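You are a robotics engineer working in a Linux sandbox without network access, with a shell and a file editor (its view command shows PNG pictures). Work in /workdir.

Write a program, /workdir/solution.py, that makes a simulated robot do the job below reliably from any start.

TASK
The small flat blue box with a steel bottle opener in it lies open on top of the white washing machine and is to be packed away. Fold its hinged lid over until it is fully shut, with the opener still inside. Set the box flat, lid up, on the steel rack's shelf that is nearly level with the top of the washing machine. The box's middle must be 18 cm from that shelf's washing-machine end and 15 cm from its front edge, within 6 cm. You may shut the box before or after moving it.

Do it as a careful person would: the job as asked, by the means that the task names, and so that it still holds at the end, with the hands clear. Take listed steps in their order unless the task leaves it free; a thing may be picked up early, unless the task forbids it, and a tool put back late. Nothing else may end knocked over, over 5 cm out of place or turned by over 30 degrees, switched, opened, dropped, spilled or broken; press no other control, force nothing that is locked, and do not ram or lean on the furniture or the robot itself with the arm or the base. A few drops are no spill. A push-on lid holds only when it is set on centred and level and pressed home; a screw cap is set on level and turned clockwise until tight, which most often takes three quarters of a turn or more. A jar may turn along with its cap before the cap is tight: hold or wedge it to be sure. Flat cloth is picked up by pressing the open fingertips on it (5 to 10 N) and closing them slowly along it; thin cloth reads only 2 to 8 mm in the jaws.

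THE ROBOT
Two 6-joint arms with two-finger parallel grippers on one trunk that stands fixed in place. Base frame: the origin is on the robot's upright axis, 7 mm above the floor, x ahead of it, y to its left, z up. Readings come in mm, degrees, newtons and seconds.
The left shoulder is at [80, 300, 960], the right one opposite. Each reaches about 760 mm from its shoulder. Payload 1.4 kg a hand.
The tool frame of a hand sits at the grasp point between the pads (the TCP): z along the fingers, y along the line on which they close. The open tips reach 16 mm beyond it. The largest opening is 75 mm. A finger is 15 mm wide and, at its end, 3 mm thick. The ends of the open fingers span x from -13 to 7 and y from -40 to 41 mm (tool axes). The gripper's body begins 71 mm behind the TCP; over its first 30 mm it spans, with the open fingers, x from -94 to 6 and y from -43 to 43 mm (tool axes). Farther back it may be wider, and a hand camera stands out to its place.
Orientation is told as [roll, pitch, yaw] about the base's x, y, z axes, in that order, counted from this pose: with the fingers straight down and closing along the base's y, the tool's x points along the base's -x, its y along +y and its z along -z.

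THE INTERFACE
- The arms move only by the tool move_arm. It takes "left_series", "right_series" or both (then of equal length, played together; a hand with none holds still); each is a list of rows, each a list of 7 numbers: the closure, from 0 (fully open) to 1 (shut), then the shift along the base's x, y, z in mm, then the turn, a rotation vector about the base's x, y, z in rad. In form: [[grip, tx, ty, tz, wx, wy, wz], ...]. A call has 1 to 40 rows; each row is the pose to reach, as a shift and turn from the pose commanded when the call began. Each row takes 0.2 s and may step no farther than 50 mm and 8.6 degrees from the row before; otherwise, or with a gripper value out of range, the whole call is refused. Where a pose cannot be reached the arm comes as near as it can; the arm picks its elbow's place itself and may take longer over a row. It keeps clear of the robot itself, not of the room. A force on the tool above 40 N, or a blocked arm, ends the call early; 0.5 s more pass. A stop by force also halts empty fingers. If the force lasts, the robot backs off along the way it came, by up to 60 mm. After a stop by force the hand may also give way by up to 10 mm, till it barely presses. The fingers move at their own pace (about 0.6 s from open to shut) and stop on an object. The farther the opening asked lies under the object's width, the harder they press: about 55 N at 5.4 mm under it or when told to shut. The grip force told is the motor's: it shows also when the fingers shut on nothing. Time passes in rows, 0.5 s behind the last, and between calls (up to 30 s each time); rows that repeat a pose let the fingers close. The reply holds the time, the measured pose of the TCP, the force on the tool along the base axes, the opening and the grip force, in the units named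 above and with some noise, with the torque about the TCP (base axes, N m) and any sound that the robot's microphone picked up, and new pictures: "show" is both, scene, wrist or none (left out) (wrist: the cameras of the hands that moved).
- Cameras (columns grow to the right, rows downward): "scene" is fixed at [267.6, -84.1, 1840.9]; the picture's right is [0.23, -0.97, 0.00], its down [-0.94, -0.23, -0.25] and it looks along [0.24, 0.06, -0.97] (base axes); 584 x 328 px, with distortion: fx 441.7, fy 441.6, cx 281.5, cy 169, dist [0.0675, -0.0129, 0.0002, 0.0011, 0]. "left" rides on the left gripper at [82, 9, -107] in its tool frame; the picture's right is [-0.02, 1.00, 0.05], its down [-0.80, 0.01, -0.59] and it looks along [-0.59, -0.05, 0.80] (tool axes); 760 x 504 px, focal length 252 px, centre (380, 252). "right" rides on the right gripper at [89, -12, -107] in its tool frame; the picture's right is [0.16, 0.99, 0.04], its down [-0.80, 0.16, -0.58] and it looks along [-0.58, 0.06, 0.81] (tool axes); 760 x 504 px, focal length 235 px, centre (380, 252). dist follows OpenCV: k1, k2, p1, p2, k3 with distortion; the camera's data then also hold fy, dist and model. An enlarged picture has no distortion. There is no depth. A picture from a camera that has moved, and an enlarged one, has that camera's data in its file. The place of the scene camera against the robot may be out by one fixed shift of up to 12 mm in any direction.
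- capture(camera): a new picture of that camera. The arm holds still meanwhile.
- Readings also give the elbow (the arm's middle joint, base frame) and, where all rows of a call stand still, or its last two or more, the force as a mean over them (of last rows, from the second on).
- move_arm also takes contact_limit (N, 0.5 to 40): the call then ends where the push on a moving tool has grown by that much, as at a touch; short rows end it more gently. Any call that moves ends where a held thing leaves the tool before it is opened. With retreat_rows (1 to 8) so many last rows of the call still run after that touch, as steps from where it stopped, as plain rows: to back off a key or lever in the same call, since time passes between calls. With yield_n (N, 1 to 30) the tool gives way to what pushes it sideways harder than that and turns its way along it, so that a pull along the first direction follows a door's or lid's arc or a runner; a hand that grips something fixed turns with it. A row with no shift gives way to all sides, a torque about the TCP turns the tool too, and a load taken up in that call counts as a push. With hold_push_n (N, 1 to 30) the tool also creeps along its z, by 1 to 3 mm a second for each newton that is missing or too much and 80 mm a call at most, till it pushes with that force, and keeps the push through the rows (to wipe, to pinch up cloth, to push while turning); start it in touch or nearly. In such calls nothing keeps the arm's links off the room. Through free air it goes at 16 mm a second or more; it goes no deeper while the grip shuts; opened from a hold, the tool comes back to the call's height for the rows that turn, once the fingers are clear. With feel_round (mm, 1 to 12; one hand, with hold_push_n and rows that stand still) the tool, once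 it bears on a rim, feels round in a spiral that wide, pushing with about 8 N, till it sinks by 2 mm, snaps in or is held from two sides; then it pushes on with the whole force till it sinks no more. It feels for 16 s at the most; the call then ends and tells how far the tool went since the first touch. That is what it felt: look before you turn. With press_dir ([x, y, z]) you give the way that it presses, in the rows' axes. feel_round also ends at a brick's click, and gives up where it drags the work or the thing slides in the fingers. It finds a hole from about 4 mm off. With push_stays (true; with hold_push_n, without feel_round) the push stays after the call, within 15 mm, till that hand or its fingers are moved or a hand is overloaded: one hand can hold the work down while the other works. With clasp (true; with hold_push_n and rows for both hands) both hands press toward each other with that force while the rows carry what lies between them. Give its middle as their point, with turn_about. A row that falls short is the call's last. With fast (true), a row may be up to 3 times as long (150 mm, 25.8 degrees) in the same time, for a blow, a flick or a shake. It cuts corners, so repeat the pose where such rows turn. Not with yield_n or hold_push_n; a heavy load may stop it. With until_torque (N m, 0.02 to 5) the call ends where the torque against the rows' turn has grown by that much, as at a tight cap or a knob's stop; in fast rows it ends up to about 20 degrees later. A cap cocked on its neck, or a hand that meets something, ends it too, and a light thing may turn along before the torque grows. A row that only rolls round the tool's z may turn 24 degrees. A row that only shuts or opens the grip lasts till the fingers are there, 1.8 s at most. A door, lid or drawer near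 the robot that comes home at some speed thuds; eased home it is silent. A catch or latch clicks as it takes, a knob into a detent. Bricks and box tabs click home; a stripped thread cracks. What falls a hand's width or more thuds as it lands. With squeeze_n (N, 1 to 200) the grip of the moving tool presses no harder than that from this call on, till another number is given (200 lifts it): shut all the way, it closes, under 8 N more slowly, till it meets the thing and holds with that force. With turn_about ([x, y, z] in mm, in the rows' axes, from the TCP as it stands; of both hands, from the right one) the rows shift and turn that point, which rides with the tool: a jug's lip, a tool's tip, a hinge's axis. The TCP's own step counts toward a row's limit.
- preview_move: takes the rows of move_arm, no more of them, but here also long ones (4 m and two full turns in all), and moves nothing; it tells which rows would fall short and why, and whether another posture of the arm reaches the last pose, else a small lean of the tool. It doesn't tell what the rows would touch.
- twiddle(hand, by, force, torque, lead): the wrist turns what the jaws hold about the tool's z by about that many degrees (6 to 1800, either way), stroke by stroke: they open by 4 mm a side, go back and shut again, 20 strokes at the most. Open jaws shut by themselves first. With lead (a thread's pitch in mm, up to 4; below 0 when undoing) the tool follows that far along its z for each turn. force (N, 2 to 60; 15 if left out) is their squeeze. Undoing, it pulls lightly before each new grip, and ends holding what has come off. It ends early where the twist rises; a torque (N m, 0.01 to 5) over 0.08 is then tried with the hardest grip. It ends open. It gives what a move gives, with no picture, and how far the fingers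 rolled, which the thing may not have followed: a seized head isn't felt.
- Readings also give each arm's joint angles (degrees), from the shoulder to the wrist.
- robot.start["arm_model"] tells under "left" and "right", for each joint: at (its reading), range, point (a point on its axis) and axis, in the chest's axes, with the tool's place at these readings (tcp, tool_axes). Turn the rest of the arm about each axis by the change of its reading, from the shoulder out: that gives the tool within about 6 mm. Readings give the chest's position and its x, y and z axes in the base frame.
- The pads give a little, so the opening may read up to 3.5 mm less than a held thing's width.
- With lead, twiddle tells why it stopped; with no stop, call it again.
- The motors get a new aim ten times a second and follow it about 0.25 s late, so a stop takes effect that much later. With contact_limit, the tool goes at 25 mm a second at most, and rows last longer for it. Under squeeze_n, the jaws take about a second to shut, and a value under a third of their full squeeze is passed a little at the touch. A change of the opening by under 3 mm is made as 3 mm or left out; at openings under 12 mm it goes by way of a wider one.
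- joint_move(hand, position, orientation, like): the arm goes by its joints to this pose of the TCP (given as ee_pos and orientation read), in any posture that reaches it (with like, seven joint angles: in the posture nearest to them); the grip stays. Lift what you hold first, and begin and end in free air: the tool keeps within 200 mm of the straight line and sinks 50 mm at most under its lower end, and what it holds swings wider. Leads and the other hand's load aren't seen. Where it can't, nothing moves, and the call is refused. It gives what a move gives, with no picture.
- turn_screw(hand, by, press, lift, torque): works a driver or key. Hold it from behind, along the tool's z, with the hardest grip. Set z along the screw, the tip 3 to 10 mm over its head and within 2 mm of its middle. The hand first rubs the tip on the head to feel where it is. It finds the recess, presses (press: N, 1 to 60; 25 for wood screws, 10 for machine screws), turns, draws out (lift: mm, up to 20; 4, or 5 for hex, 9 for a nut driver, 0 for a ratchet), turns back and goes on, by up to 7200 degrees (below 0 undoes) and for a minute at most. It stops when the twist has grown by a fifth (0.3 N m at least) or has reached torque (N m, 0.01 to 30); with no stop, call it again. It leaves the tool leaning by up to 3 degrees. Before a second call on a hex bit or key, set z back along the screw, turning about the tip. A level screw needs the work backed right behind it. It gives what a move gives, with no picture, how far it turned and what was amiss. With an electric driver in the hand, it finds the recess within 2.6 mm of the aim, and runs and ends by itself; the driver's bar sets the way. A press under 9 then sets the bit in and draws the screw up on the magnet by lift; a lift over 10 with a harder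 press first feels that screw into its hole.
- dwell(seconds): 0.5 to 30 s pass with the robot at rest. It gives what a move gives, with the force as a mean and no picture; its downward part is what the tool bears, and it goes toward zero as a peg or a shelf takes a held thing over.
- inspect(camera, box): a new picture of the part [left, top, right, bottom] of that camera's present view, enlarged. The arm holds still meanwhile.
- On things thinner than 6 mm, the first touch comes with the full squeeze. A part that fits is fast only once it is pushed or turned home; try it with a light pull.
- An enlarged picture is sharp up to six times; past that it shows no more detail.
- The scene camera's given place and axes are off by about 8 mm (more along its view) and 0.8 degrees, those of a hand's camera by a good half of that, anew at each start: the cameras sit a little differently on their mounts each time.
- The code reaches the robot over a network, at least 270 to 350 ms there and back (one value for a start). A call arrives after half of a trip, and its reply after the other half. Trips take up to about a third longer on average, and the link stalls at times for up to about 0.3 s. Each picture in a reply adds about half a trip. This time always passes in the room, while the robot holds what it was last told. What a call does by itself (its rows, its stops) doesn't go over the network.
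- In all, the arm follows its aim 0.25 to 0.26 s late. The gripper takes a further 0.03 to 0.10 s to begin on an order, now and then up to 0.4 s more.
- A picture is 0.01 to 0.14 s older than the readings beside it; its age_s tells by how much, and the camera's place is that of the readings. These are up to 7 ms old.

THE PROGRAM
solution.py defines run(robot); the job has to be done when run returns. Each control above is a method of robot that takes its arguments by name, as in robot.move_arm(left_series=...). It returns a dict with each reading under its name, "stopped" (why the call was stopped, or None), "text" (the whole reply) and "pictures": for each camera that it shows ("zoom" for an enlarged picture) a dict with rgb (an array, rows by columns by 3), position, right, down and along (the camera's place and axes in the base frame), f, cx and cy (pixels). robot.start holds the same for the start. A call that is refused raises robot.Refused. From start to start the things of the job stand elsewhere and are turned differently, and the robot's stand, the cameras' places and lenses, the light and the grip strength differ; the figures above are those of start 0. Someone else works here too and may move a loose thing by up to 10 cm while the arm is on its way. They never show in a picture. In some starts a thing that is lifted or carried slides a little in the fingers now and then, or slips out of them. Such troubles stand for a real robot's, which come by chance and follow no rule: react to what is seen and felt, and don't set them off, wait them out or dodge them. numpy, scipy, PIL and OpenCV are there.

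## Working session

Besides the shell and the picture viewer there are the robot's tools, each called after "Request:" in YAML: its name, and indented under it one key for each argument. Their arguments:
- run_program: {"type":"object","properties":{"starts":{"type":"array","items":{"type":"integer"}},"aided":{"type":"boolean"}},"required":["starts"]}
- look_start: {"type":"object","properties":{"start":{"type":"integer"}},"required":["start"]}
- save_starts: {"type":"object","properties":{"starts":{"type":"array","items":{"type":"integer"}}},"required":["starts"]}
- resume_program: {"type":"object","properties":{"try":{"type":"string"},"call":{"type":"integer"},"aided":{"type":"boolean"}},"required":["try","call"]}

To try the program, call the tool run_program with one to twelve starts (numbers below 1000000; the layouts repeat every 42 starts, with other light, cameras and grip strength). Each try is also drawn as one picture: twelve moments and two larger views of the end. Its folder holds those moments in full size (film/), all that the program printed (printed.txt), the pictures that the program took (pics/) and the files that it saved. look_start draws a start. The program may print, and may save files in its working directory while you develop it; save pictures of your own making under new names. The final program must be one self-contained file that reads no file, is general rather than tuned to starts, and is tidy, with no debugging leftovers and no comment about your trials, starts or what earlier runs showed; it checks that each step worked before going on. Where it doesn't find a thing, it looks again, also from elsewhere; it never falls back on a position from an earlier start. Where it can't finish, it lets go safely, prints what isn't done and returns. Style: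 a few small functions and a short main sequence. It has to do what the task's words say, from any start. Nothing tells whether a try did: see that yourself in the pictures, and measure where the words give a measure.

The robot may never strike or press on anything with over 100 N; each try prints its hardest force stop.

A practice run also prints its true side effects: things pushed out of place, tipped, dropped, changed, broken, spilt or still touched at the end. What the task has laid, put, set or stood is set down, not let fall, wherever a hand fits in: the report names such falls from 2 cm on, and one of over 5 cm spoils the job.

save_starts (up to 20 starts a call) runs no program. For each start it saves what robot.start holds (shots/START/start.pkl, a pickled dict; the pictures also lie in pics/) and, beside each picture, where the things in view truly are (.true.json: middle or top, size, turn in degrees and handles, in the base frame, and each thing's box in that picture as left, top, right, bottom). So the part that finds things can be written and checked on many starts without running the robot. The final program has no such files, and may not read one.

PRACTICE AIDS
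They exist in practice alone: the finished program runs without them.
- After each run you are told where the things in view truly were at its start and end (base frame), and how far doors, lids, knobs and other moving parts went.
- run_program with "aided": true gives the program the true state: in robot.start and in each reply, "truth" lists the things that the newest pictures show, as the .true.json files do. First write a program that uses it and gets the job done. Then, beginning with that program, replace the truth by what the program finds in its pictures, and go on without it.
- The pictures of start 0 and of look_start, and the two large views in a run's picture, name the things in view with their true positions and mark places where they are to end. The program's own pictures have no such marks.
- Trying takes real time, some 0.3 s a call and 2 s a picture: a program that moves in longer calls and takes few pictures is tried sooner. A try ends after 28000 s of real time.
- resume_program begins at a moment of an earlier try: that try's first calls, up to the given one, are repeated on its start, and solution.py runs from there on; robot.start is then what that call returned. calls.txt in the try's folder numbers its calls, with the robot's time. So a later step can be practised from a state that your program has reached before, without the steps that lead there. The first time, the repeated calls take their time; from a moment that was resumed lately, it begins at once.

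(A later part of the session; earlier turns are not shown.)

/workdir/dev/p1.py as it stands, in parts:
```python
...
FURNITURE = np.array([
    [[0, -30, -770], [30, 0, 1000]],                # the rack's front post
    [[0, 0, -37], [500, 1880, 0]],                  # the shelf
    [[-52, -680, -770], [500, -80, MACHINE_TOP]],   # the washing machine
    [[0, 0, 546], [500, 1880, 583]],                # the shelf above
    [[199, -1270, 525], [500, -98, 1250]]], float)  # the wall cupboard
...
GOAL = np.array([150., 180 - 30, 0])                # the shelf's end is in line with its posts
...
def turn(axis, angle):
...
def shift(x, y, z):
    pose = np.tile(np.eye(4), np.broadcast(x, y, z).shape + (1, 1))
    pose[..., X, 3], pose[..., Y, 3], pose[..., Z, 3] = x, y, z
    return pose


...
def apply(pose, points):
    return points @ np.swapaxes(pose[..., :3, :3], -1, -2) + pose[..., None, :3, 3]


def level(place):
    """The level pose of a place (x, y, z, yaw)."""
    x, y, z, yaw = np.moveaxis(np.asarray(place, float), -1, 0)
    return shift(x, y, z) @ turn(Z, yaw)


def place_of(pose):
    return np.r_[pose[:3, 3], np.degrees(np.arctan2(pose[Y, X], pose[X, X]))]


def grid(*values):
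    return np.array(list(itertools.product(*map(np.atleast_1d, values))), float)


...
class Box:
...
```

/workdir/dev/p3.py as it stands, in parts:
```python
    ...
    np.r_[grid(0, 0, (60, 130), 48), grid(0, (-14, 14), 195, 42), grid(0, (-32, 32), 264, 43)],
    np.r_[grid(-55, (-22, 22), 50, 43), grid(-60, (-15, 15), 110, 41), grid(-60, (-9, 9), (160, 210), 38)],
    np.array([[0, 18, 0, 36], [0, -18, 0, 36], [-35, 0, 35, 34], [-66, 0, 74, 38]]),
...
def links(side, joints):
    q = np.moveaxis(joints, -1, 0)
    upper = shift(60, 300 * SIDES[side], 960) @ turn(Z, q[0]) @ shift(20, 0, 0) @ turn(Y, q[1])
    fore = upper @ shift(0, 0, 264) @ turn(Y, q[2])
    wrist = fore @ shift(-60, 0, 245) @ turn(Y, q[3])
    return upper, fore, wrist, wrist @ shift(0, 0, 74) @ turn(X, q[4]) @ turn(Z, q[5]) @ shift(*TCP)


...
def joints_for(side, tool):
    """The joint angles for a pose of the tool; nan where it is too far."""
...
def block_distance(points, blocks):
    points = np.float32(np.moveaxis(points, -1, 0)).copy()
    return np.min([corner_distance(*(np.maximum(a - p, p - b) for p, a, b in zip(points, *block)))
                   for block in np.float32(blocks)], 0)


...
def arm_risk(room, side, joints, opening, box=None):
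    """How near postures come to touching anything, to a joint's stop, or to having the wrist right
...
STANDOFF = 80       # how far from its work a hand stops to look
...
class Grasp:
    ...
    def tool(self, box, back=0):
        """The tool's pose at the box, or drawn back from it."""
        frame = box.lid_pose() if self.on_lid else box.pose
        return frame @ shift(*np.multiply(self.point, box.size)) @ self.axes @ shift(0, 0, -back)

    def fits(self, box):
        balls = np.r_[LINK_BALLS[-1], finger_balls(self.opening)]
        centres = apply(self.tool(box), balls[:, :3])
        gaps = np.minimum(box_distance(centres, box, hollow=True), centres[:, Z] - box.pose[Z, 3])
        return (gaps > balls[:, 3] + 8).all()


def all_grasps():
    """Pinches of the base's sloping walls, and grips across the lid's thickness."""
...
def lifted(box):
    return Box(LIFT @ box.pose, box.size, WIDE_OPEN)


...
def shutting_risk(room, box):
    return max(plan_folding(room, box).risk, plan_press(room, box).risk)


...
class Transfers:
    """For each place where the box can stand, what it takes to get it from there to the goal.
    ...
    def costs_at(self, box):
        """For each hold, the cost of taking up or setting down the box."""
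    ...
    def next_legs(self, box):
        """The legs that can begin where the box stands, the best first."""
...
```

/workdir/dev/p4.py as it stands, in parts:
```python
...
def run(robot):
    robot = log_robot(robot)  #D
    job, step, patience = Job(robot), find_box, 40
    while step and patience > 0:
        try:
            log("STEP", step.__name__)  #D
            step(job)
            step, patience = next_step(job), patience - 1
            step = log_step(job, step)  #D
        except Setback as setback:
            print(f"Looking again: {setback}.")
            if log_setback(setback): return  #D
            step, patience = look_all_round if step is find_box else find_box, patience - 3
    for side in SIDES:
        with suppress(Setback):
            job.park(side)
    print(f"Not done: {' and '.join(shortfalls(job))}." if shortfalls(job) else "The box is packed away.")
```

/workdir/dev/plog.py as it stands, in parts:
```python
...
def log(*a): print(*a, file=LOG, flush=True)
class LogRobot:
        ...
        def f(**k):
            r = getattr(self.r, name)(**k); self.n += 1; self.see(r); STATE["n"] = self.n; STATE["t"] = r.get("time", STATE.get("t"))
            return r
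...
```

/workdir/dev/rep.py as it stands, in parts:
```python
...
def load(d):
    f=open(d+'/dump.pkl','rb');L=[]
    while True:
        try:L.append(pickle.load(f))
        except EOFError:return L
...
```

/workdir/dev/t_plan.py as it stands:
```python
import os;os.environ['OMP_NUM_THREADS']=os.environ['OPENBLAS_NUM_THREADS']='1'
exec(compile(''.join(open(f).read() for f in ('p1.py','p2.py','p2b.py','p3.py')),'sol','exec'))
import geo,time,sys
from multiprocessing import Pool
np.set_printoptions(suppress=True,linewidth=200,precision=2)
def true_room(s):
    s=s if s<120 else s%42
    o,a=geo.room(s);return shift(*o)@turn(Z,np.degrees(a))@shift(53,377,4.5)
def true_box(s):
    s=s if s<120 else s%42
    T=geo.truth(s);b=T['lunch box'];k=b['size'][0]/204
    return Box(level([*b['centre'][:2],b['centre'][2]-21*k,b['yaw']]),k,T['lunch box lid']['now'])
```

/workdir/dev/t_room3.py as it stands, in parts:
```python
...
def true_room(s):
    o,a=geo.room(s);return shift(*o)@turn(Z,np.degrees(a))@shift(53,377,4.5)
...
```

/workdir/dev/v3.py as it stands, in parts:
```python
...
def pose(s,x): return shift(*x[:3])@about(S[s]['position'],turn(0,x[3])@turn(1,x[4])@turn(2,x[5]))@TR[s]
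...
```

View /workdir/dev/m1.png

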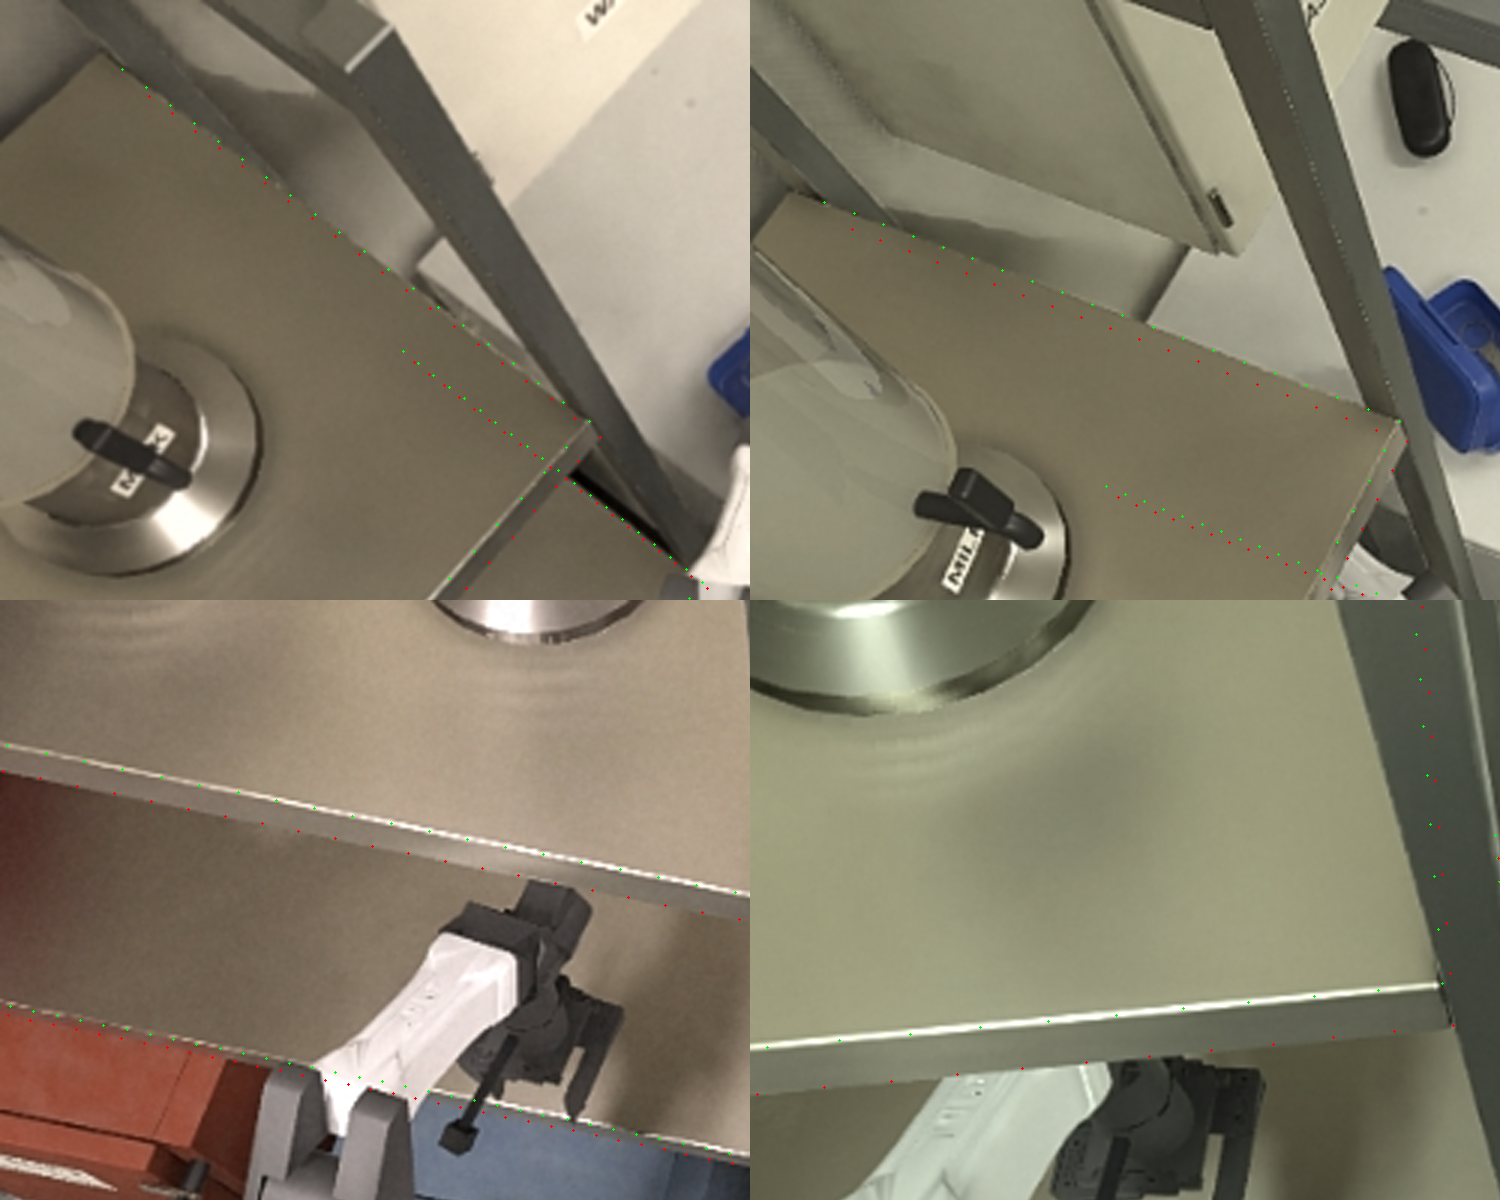

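```bash
cd /workdir/dev; cat > t_bound.py <<'E'
from rep import *
P=[np.array([[0,0,60],[0,0,130],[0,0,195],[0,0,230],[0,0,264.]]),np.array([[-50,0,42],[-60,0,80],[-60,0,110],[-60,0,160],[-60,0,210.],[-60,0,245]]),np.array([[-35,0,35.],[-66,0,74],[0,0,74]])]
free=[];hit=[]
for d in sorted(glob.glob('/workdir/runs/0*/dump.pkl')):
    d=d[:-9];s=int(d.split('start')[1]);room=true_room(s)
    lean={int(l.split()[0]):l for l in open(d+'/log.txt') if l.startswith('  ') and ('leant' in l or 'blocked' in l)}
    for n,side,rows,q,*_ in load(d):
        Q=np.r_[[q],rows] if 'blocked' not in lean.get(n,'') else q[None];F=links(side,Q)
        D=np.concatenate([[block_distance(apply(inv(room)@F[i],P[i]),[b]) for b in FURNITURE] for i in range(3)],-1)
        (hit if n in lean else free).append((d[14:]+':'+str(n),D.min(1),lean.get(n,'')[-60:].strip()))
A=np.array([f[1] for f in free]);np.set_printoptions(precision=0)
for k,nm in enumerate('post shelf machine upper cupboard'.split()): print(nm,A[:,k].min(0),np.sort(A[:,k],0)[4])
for h in hit:
    if '167' not in h[0]: print(h[0],h[1].min(0),h[1].min(1).argmin(),h[2][-42:])
E
python t_bound.py
```

```text
post [159. 103.  71.  62.  67.  58.  61.  55.  48.  42.  40.  28.  34.  43.] [162. 109.  83.  75.  70.  66.  62.  58.  52.  58.  47.  44.  50.  57.]
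shelf [215. 203. 194. 195. 202. 248. 263. 271. 247. 205. 175. 150. 125. 102.] [219. 210. 202. 205. 213. 259. 275. 272. 252. 217. 189. 169. 146. 119.]
machine [202. 168. 124. 107. 101. 123. 114. 100.  75.  52.  35.  77. 116.  51.] [230. 171. 128. 113. 107. 127. 117. 102.  78.  53.  37.  79. 118.  54.]
upper [319. 249. 185. 150. 116.  75.  67.  61.  51.  52.  53.  61.  56. 114.] [319. 250. 185. 150. 116.  82.  75.  64.  65.  70.  73.  67.  65. 117.]
cupboard [482. 414. 352. 319. 288. 228. 194. 174. 149. 134. 127. 103.  78. 141.] [483. 416. 355. 323. 292. 235. 209. 197. 185. 168. 152. 125.  92. 157.]
017_start12:31 [175. 134. 100.  86.  77.  65.  66.  79. 113. 153. 184. 213. 171. 177.] 0 ft forearm leant on something, up to 9 N']
017_start12:47 [182. 148. 118. 104.  91.  58.  59.  71. 100. 134. 158. 200. 211. 177.] 0 t forearm leant on something, up to 15 N']
017_start12:48 [180. 144. 112.  97.  84.  52.  58.  71. 100. 134. 158. 201. 197. 163.] 0 t forearm leant on something, up to 21 N']
017_start12:49 [178. 140. 107.  91.  78.  47.  58.  71. 100. 134. 158. 199. 180. 148.] 0 t forearm leant on something, up to 29 N']
017_start12:50 [184. 152. 125. 111.  99.  65.  62.  72. 101. 135. 159. 202. 224. 195.] 0 press of base, trunk or arm so far: 35 N']
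017_start12:67 [181. 145. 117. 105.  95.  78.  90. 104. 136. 173. 199. 217. 207. 180.] 0 press of base, trunk or arm so far: 35 N']
017_start12:68 [180. 144. 116. 104.  93.  78.  90. 104. 136. 172. 198. 222. 200. 173.] 0 press of base, trunk or arm so far: 35 N']
017_start12:69 [180. 143. 115. 103.  92.  78.  90. 104. 136. 172. 197. 218. 195. 169.] 0 press of base, trunk or arm so far: 35 N']
017_start12:70 [179. 142. 114. 102.  90.  78.  90. 105. 137. 173. 199. 215. 192. 166.] 0 press of base, trunk or arm so far: 35 N']
017_start12:71 [179. 142. 112. 100.  89.  77.  90. 105. 137. 173. 199. 212. 189. 164.] 0 press of base, trunk or arm so far: 35 N']
017_start12:72 [179. 142. 112. 100.  89.  77.  90. 105. 137. 174. 199. 212. 189. 164.] 0 press of base, trunk or arm so far: 35 N']
017_start12:73 [179. 142. 113. 101.  89.  77.  90. 106. 138. 172. 176. 185. 190. 164.] 0 press of base, trunk or arm so far: 35 N']
018_start12:7 [184. 151. 122. 108.  95.  64.  57.  63.  86. 117. 141. 174. 211. 210.] 0 ft forearm leant on something, up to 4 N']
018_start12:8 [184. 151. 121. 106.  93.  60.  53.  58.  82. 114. 138. 171. 208. 207.] 0 t forearm leant on something, up to 10 N']
018_start12:9 [183. 150. 120. 105.  91.  57.  48.  54.  79. 111. 136. 169. 205. 205.] 0 t forearm leant on something, up to 16 N']
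018_start12:10 [183. 150. 120. 105.  91.  57.  49.  54.  79. 111. 136. 169. 206. 205.] 0 t forearm leant on something, up to 16 N']
018_start12:16 [174. 131.  95.  78.  67.  54.  71.  87. 119. 153. 177. 205. 237. 199.] 0 ft forearm leant on something, up to 6 N']
018_start12:17 [174. 130.  93.  76.  64.  50.  67.  84. 116. 150. 174. 202. 234. 199.] 0 t forearm leant on something, up to 11 N']
018_start12:18 [174. 130.  93.  76.  64.  50.  67.  84. 116. 150. 174. 202. 234. 199.] 0 t forearm leant on something, up to 11 N']
018_start12:21 [166. 115.  81.  72.  66.  86. 115. 139. 181. 223. 209. 250. 240. 224.] 0 ft forearm leant on something, up to 8 N']
018_start12:22 [165. 114.  78.  68.  61.  82. 112. 136. 178. 222. 209. 250. 233. 224.] 0 t forearm leant on something, up to 11 N']
018_start12:23 [165. 114.  78.  69.  62.  83. 112. 136. 178. 222. 209. 250. 234. 224.] 0 t forearm leant on something, up to 11 N']
018_start12:28 [158. 101.  67.  57.  63.  99. 133. 159. 188. 173. 163. 199. 232. 166.] 0 ft forearm leant on something, up to 6 N']
018_start12:29 [158.  99.  64.  53.  58.  96. 130. 157. 188. 172. 162. 198. 231. 165.] 0 ft forearm leant on something, up to 9 N']
018_start12:30 [157.  98.  60.  49.  54.  93. 128. 155. 187. 172. 162. 198. 231. 165.] 0 t forearm leant on something, up to 12 N']
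018_start12:31 [157.  98.  60.  49.  54.  93. 128. 155. 188. 174. 163. 200. 233. 167.] 0 t forearm leant on something, up to 12 N']
020_start12:13 [197. 179. 162. 153. 144.  89.  64.  54.  44.  62.  84. 113. 147. 152.] 0 ft forearm leant on something, up to 5 N']
020_start12:14 [196. 178. 161. 153. 144.  88.  62.  51.  39.  58.  81. 111. 144. 149.] 0 t forearm leant on something, up to 10 N']
020_start12:15 [196. 178. 162. 153. 144.  88.  62.  51.  40.  58.  82. 111. 144. 149.] 0 t forearm leant on something, up to 10 N']
020_start12:31 [209. 206. 202. 180. 156. 125. 106.  85.  55.  38.  38.  57.  88.  94.] 0 ft forearm leant on something, up to 6 N']
020_start12:32 [209. 206. 202. 179. 156. 124. 105.  83.  52.  34.  33.  54.  86.  92.] 0 t forearm leant on something, up to 11 N']
020_start12:33 [209. 207. 204. 179. 156. 124. 106.  83.  53.  34.  34.  54.  86.  92.] 0 t forearm leant on something, up to 11 N']
020_start12:48 [222. 234. 220. 196. 177. 143. 135. 134.  93.  56.  37.  24.  31.  40.] 0 t forearm leant on something, up to 10 N']
020_start12:49 [222. 233. 220. 196. 177. 142. 134. 133.  92.  54.  34.  20.  28.  37.] 0 t forearm leant on something, up to 13 N']
020_start12:50 [222. 234. 217. 192. 171. 142. 134. 134.  92.  54.  34.  21.  28.  37.] 0 t forearm leant on something, up to 13 N']
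020_start12:58 [169. 122.  86.  74.  66.  72.  97. 119. 157. 198. 209. 250. 239. 222.] 0 ft forearm leant on something, up to 8 N']
020_start12:59 [169. 121.  83.  70.  62.  68.  94. 115. 155. 195. 209. 250. 233. 222.] 0 t forearm leant on something, up to 14 N']
020_start12:60 [169. 121.  84.  71.  62.  68.  94. 116. 155. 195. 209. 250. 234. 222.] 0 t forearm leant on something, up to 14 N']
020_start12:66 [166. 115.  81.  72.  66.  87. 116. 139. 181. 224. 210. 252. 239. 225.] 0 ft forearm leant on something, up to 8 N']
020_start12:67 [165. 114.  78.  68.  61.  83. 112. 136. 179. 222. 210. 252. 232. 225.] 0 t forearm leant on something, up to 15 N']
020_start12:68 [165. 114.  78.  68.  62.  83. 113. 137. 179. 222. 210. 252. 232. 225.] 0 t forearm leant on something, up to 15 N']
020_start12:75 [162. 107.  73.  64.  63.  93. 125. 150. 195. 208. 197. 235. 239. 205.] 0 ft forearm leant on something, up to 7 N']
020_start12:76 [161. 106.  70.  60.  58.  89. 122. 148. 193. 207. 195. 234. 232. 203.] 0 t forearm leant on something, up to 12 N']
020_start12:77 [161. 106.  70.  60.  59.  89. 122. 148. 193. 210. 199. 238. 233. 208.] 0 t forearm leant on something, up to 12 N']
030_start180:64 [179. 141. 113. 102.  90.  76.  88. 105. 124. 130. 130. 155. 189. 197.] 0 ft forearm leant on something, up to 5 N']
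030_start180:71 [209. 201. 190. 157. 126.  73.  75.  87. 106. 126. 139. 173. 211. 164.] 3 press of base, trunk or arm so far: 45 N']
030_start180:72 [209. 202. 190. 157. 127.  73.  76.  86.  96.  94.  81.  72.  89. 114.] 3 press of base, trunk or arm so far: 45 N']
030_start180:78 [208. 197. 186. 152. 120.  73.  78.  90. 109. 128. 142. 178. 218. 181.] 3 ress of base, trunk or arm so far: 195 N']
030_start180:79 [208. 197. 186. 152. 120.  73.  78.  88.  97.  95.  81.  73.  89. 116.] 3 ress of base, trunk or arm so far: 195 N']
030_start180:85 [208. 198. 187. 153. 121.  73.  78.  90. 110. 129. 143. 179. 219. 180.] 3 ress of base, trunk or arm so far: 195 N']
030_start180:86 [208. 198. 186. 152. 120.  73.  79.  88.  97.  95.  81.  73.  90. 116.] 3 ress of base, trunk or arm so far: 195 N']
```

```bash
cd /workdir/dev && python - <<'E'
s=open('p3.py').read()
s=s.replace("    np.r_[grid(-55, (-22, 22), 50, 43), grid(-60, (-15, 15), 110, 41), grid(-60, (-9, 9), (160, 210), 38)],","    np.array([[-50, 0, 42, 78], [-60, 0, 110, 60], [-60, 0, 160, 48], [-60, 0, 210, 45]]),")
s=s.replace("16:]","12:]")
open('p3.py','w').write(s)
E
grep -n "12:\]" p3.py; for k in 0 1 2; do SEED=$((k*100)) python mock.py 12 41 6 16 | sed 's/The box is packed away.//'; done; python mock.py 1 38 14 32 34 36 | sed 's/The box is packed away.//'
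```

```text
103:    own = block_distance(apply(inv(frames[0]), centres[:, 12:]), [[[-50, -50, -70], [50, 50, 264]]])
104:    gap[:, 12:] = np.minimum(gap[:, 12:], own)
12 ! travel [17,26,94,60,0,16] |rlid70 [210,-150,-180] |lwall99 [340,250,-15] |llid45 [162,150,-15] sl0.1 sl0.2  risk 1.01 239s (29)
41 sl0.2 |llid0 [75,-240,135] |rlid70 [30,-240,-150] |lwall55 [75,-195,-75] |llid77 [150,150,-30] sl0.2 sl0.2  risk 0.31 332s (31)
6 sl0.0 |lwall99 [30,-195,-90] |llid70 [150,150,-30] sl0.1 sl0.2  risk 0.24 227s (22)
16 sl0.1 |lwall55 [120,-195,-60] |llid70 [150,150,-30] sl0.1 sl0.2  risk 0.43 184s (19)
12 ! travel [17,26,94,60,0,16] Looking again: no grasp gets the box to its place. Looking again: no grasp gets the box to its place. Looking again: no grasp gets the box to its place. Looking again: no grasp gets the box to its place. Looking again: no grasp g risk 0.85 331s (69)
41 sl0.2 |llid0 [30,-240,120] |lwall99 [30,-195,-150] |lwall55 [75,-195,-75] |llid77 [150,150,-30] sl0.2 sl0.2  risk 0.27 280s (39)
6 sl0.1 |lwall99 [30,-240,-135] |lwall55 [75,-195,-75] |llid77 [150,150,-30] sl0.1 sl0.2  risk 0.27 228s (30)
16 sr0.0 |lwall55 [120,-195,-60] |llid70 [150,150,-30] sl0.1 sl0.2  risk 0.39 195s (20)
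12 sr0.0 |rwall55 [120,-150,-150] |lwall99 [340,295,0] |lwall55 [162,150,0] sl0.1 sl0.2  risk 0.24 226s (30)
41 sl0.2 |llid0 [30,-330,45] |rlid70 [30,-285,-15] |lwall55 [120,-195,-60] |llid70 [150,150,-15] sl0.1 sl0.2  risk 0.36 320s (37)
6 sl0.0 |lwall99 [30,-240,-150] |lwall55 [30,-195,-90] |llid70 [150,150,-30] sl0.1 sl0.2  risk 0.17 241s (25)
16 |rlid70 [165,-195,60] |llid77 [162,162,105] sl0.2 sl0.2  risk 0.42 186s (15)
1 |lwall55 [120,-195,-60] |llid70 [150,150,-15] sl0.1 sl0.2  risk 0.14 167s (15)
38 sl0.0 |lwall99 [120,-195,-60] |llid70 [150,150,-30] sl0.2 sl0.2  risk 0.21 187s (22)
14 ! travel [0,26,93,60,0,0] ! travel [0,27,93,60,0,0] sr0.2 |rlid77 [160,115,-135] |lwall99 [150,150,-30] sl0.3 sl0.2  risk 3.97 195s (18)
32 ! travel [-1,24,92,59,0,0] |rlid45 [160,115,-150] |lwall99 [150,150,-30] sl0.1 sl0.2  risk 0.73 178s (15)
34 sr0.0 |llid70 [150,150,-45] sl0.2 sl0.2  risk 0.15 152s (13)
36 |rlid0 [162,138,-150] sr0.2 sl0.2  risk 0.26 136s (10)
```

```bash
cd /workdir/dev && cat > t_12.py <<'E'
from t_plan import *
s=int(sys.argv[1])
def one(k):
    rng=np.random.default_rng(s+100*k)
    room=true_room(s)@level(rng.normal(0,[6,6,3,.7]));b=true_box(s);b=replace(b,pose=b.pose@level(rng.normal(0,[5,5,2,1])),lid=105)
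    t=time.time();T=Transfers(room,b.size);o=f'{k} {time.time()-t:.0f}s'
    for i in range(5):
        L=T.next_legs(b)
        if not L: return o+f' none; taking {T.costs_at(b).min():.2f}'
        l=L[0];p=place_of(inv(room)@l.target.pose);g=[j for j,(sd,gr) in enumerate(T.grips) if sd==l.side and gr is l.grasp][0]
        o+=f" |{l.cost:.1f} {l.side[0]}{'lid' if l.grasp.on_lid else 'wall'}{l.grasp.point[0]} ({T.costs_at(b)[g].min():.1f},{T.costs_at(l.target)[g].min():.1f}) {p[[0,1,3]].round().astype(int).tolist()}".replace(', ',',')
        b=l.target
        if norm(p[:3]-GOAL)<20 and shutting_risk(room,b)<.6: return o
    return o
for o in Pool(2).imap(one,range(int(sys.argv[2]))): print(o,flush=True)
E
python t_12.py 12 8; python - <<'E'
from t_plan import *
import collections
G=[g for g in all_grasps() if g.fits(Box(np.eye(4),1.03,105))];print(len(G),collections.Counter(g.point for g in G))
E
```

```text
0 4s |6.2 rwall55 (0.4,0.4) [120,-150,-150] |4.2 lwall-99 (0.5,0.3) [340,250,-15] |2.0 llid0 (0.1,0.1) [162,150,-15]
1 4s none; taking inf
2 4s |6.2 rwall55 (0.5,0.4) [120,-150,-150] |4.1 lwall-99 (0.4,0.3) [340,295,0] |2.1 llid0 (0.1,0.1) [162,150,0]
3 4s |7.0 rwall55 (1.5,0.4) [120,-150,-150] |3.9 lwall-99 (0.4,0.3) [340,250,-15] |1.9 llid0 (0.1,0.1) [162,138,0]
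4 4s |6.7 rwall55 (1.0,0.3) [120,-150,-150] |4.1 lwall-99 (0.5,0.3) [340,250,-15] |2.0 llid0 (0.1,0.1) [162,138,0]
5 4s none; taking inf
6 4s |6.4 rwall55 (0.8,0.4) [120,-150,-150] |4.0 lwall-99 (0.5,0.3) [340,295,0] |1.9 llid0 (0.1,0.0) [162,138,0]
7 4s |6.9 rwall55 (0.4,0.4) [120,-150,-150] |4.8 lwall-99 (0.6,0.3) [340,205,-15] |2.6 llid0 (0.1,0.1) [162,138,0]
98 Counter({(-70, -35, 57): 14, (70, -35, 57): 14, (0, -42, 57): 10, (-45, -42, 57): 9, (45, -42, 57): 9, (-55, -64, 28): 7, (55, -64, 28): 7, (-77, -15, 57): 7, (77, -15, 57): 7, (-99, -25, 28): 4, (99, -25, 28): 4, (-99, 5, 28): 3, (99, 5, 28): 3})
```

```bash
cd /workdir/dev && cat > t_12b.py <<'E'
from t_plan import *
room=true_room(12)
for lid in (75,105):
    b=replace(true_box(12),lid=lid);out=[]
    walls=[(False,(x,y,z),turn(Z,w)@turn(X,187+lean)) for x,y,w in ((55,-64,0),(65,-64,0),(72,-64,0),(80,-64,10),(85,-62,25),(99,-25,90)) for z in (28,32) for lean in (0,)]
    edges=[(True,(x,y,57),turn(Z,w)@turn(X,-90)) for x,y,w in ((70,-35,45),(77,-15,90),(77,10,90),(82,-15,90))]
    for (ol,pt,ax),(pitch,flip) in itertools.product(walls+edges,grid((-65,-55,-45,-35,-20,0,20,35,45,55,65),(0,180))):
        g=Grasp(ol,pt,ax@turn(Y,pitch)@turn(Z,flip))
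        if not g.fits(b): continue
        r=[]
        for dx in (0,15,30):
            c=replace(b,pose=room@shift(dx,0,0)@inv(room)@b.pose)
            q=joints_for('right',np.array([g.tool(c),g.tool(c,STANDOFF),g.tool(lifted(c))]));r.append(arm_risk(room,'right',q,g.opening).max())
            if not dx:q0=q[0]
        if r[0]<1.5: print(lid,pt,pitch,flip,np.array(r),q0.round())
E
python t_12b.py
```

```text
75 (55, -64, 28) -45.0 0.0 [ 0.34 99.   99.  ] [ 47.  68.  33.  35. -12. -22.]
75 (55, -64, 32) -45.0 0.0 [ 0.4 99.  99. ] [ 47.  68.  32.  36. -12. -22.]
75 (65, -64, 28) -45.0 0.0 [ 0.19  1.14 99.  ] [ 46.  63.  43.  30. -12. -22.]
75 (65, -64, 32) -45.0 0.0 [ 0.17  1.77 99.  ] [ 46.  63.  42.  31. -12. -22.]
75 (72, -64, 28) -45.0 0.0 [ 0.16  0.31 99.  ] [ 46.  60.  48.  28. -13. -23.]
75 (72, -64, 32) -45.0 0.0 [ 0.13  0.36 99.  ] [ 46.  60.  47.  29. -13. -23.]
75 (80, -64, 28) -45.0 0.0 [ 0.17  0.34 99.  ] [ 44.  60.  47.  31. -21. -32.]
75 (80, -64, 32) -45.0 0.0 [ 0.14  0.38 99.  ] [ 44.  60.  47.  32. -21. -32.]
75 (85, -62, 28) -45.0 0.0 [ 0.46 99.   99.  ] [ 42.  68.  30.  47. -32. -47.]
75 (85, -62, 32) -45.0 0.0 [ 0.55 99.   99.  ] [ 42.  69.  28.  48. -32. -47.]
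75 (70, -35, 57) -55.0 0.0 [ 1.19  1.19 99.  ] [ 30.  61.  65. -50. -43.  -6.]
75 (70, -35, 57) -45.0 0.0 [ 0.67 99.   99.  ] [ 31.  56.  64. -30. -40. -15.]
75 (77, -15, 57) 0.0 0.0 [ 0.28  0.99 99.  ] [ 30.  57.  66. -34. -41. -15.]
75 (82, -15, 57) 0.0 0.0 [ 0.28  0.42 99.  ] [ 29.  56.  68. -35. -42. -15.]
105 (55, -64, 28) -45.0 0.0 [ 0.34 99.   99.  ] [ 47.  68.  33.  35. -12. -22.]
105 (55, -64, 32) -45.0 0.0 [ 0.4 99.  99. ] [ 47.  68.  32.  36. -12. -22.]
105 (65, -64, 28) -45.0 0.0 [ 0.19  1.14 99.  ] [ 46.  63.  43.  30. -12. -22.]
105 (65, -64, 32) -45.0 0.0 [ 0.17  1.77 99.  ] [ 46.  63.  42.  31. -12. -22.]
105 (72, -64, 28) -45.0 0.0 [ 0.16  0.31 99.  ] [ 46.  60.  48.  28. -13. -23.]
105 (72, -64, 32) -45.0 0.0 [ 0.13  0.36 99.  ] [ 46.  60.  47.  29. -13. -23.]
105 (80, -64, 28) -45.0 0.0 [ 0.17  0.34 99.  ] [ 44.  60.  47.  31. -21. -32.]
105 (80, -64, 32) -45.0 0.0 [ 0.14  0.38 99.  ] [ 44.  60.  47.  32. -21. -32.]
105 (85, -62, 28) -45.0 0.0 [ 0.46 99.   99.  ] [ 42.  68.  30.  47. -32. -47.]
105 (85, -62, 32) -45.0 0.0 [ 0.55 99.   99.  ] [ 42.  69.  28.  48. -32. -47.]
```

```bash
cd /workdir/dev && ls && cat build.sh && wc -l p*.py
```

```text
R.pkl
X.npy
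body.py
build.sh
cal016.pkl
e1.py
e2.py
e3.py
geo.py
k2.py
kin.py
lg
looks.py
m1.png
m2.png
mock.py
mont.py
ov.py
p1.py
p2.py
p2_old.py
p2b.py
p3.py
p4.py
plog.py
plog_plain.py
probe1.py
rect.py
rep.py
room.log
rough.pkl
show.py
t_12.py
t_12b.py
t_a.py
t_blue.py
t_bound.py
t_box.py
t_cal.py
t_cov.py
t_d.py
t_e.py
t_f.py
t_first.py
t_hand.py
t_hold.py
t_inhand.py
t_kn.py
t_lid.py
t_low.py
t_m.py
t_mask.py
t_near.py
t_ov.py
t_plan.py
t_plan2.py
t_rep.py
t_rep2.py
t_room.py
t_room2.py
t_room3.py
t_room4.py
t_rough.py
t_rough2.py
t_rough3.py
t_rows.py
t_search.py
t_tab.py
t_tip.py
t_track.py
t_track2.py
t_track3.py
t_up.py
t_white.py
tr.py
track.pkl
v1.py
v2.py
v3.py
#!/bin/bash
# build.sh [final]
cd /workdir/dev
if [ "$1" = final ]; then cat p1.py p2.py p2b.py p3.py p4.py | grep -v '#D$' > ../solution.py
else cat p1.py p2.py p2b.py p3.py p4.py plog.py > ../solution.py; fi
python -c "compile(open('../solution.py').read(),'s','exec')"
  124 p1.py
  152 p2.py
  186 p2_old.py
  147 p2b.py
  354 p3.py
  380 p4.py
   46 plog.py
   46 plog_plain.py
   28 probe1.py
 1463 total
```

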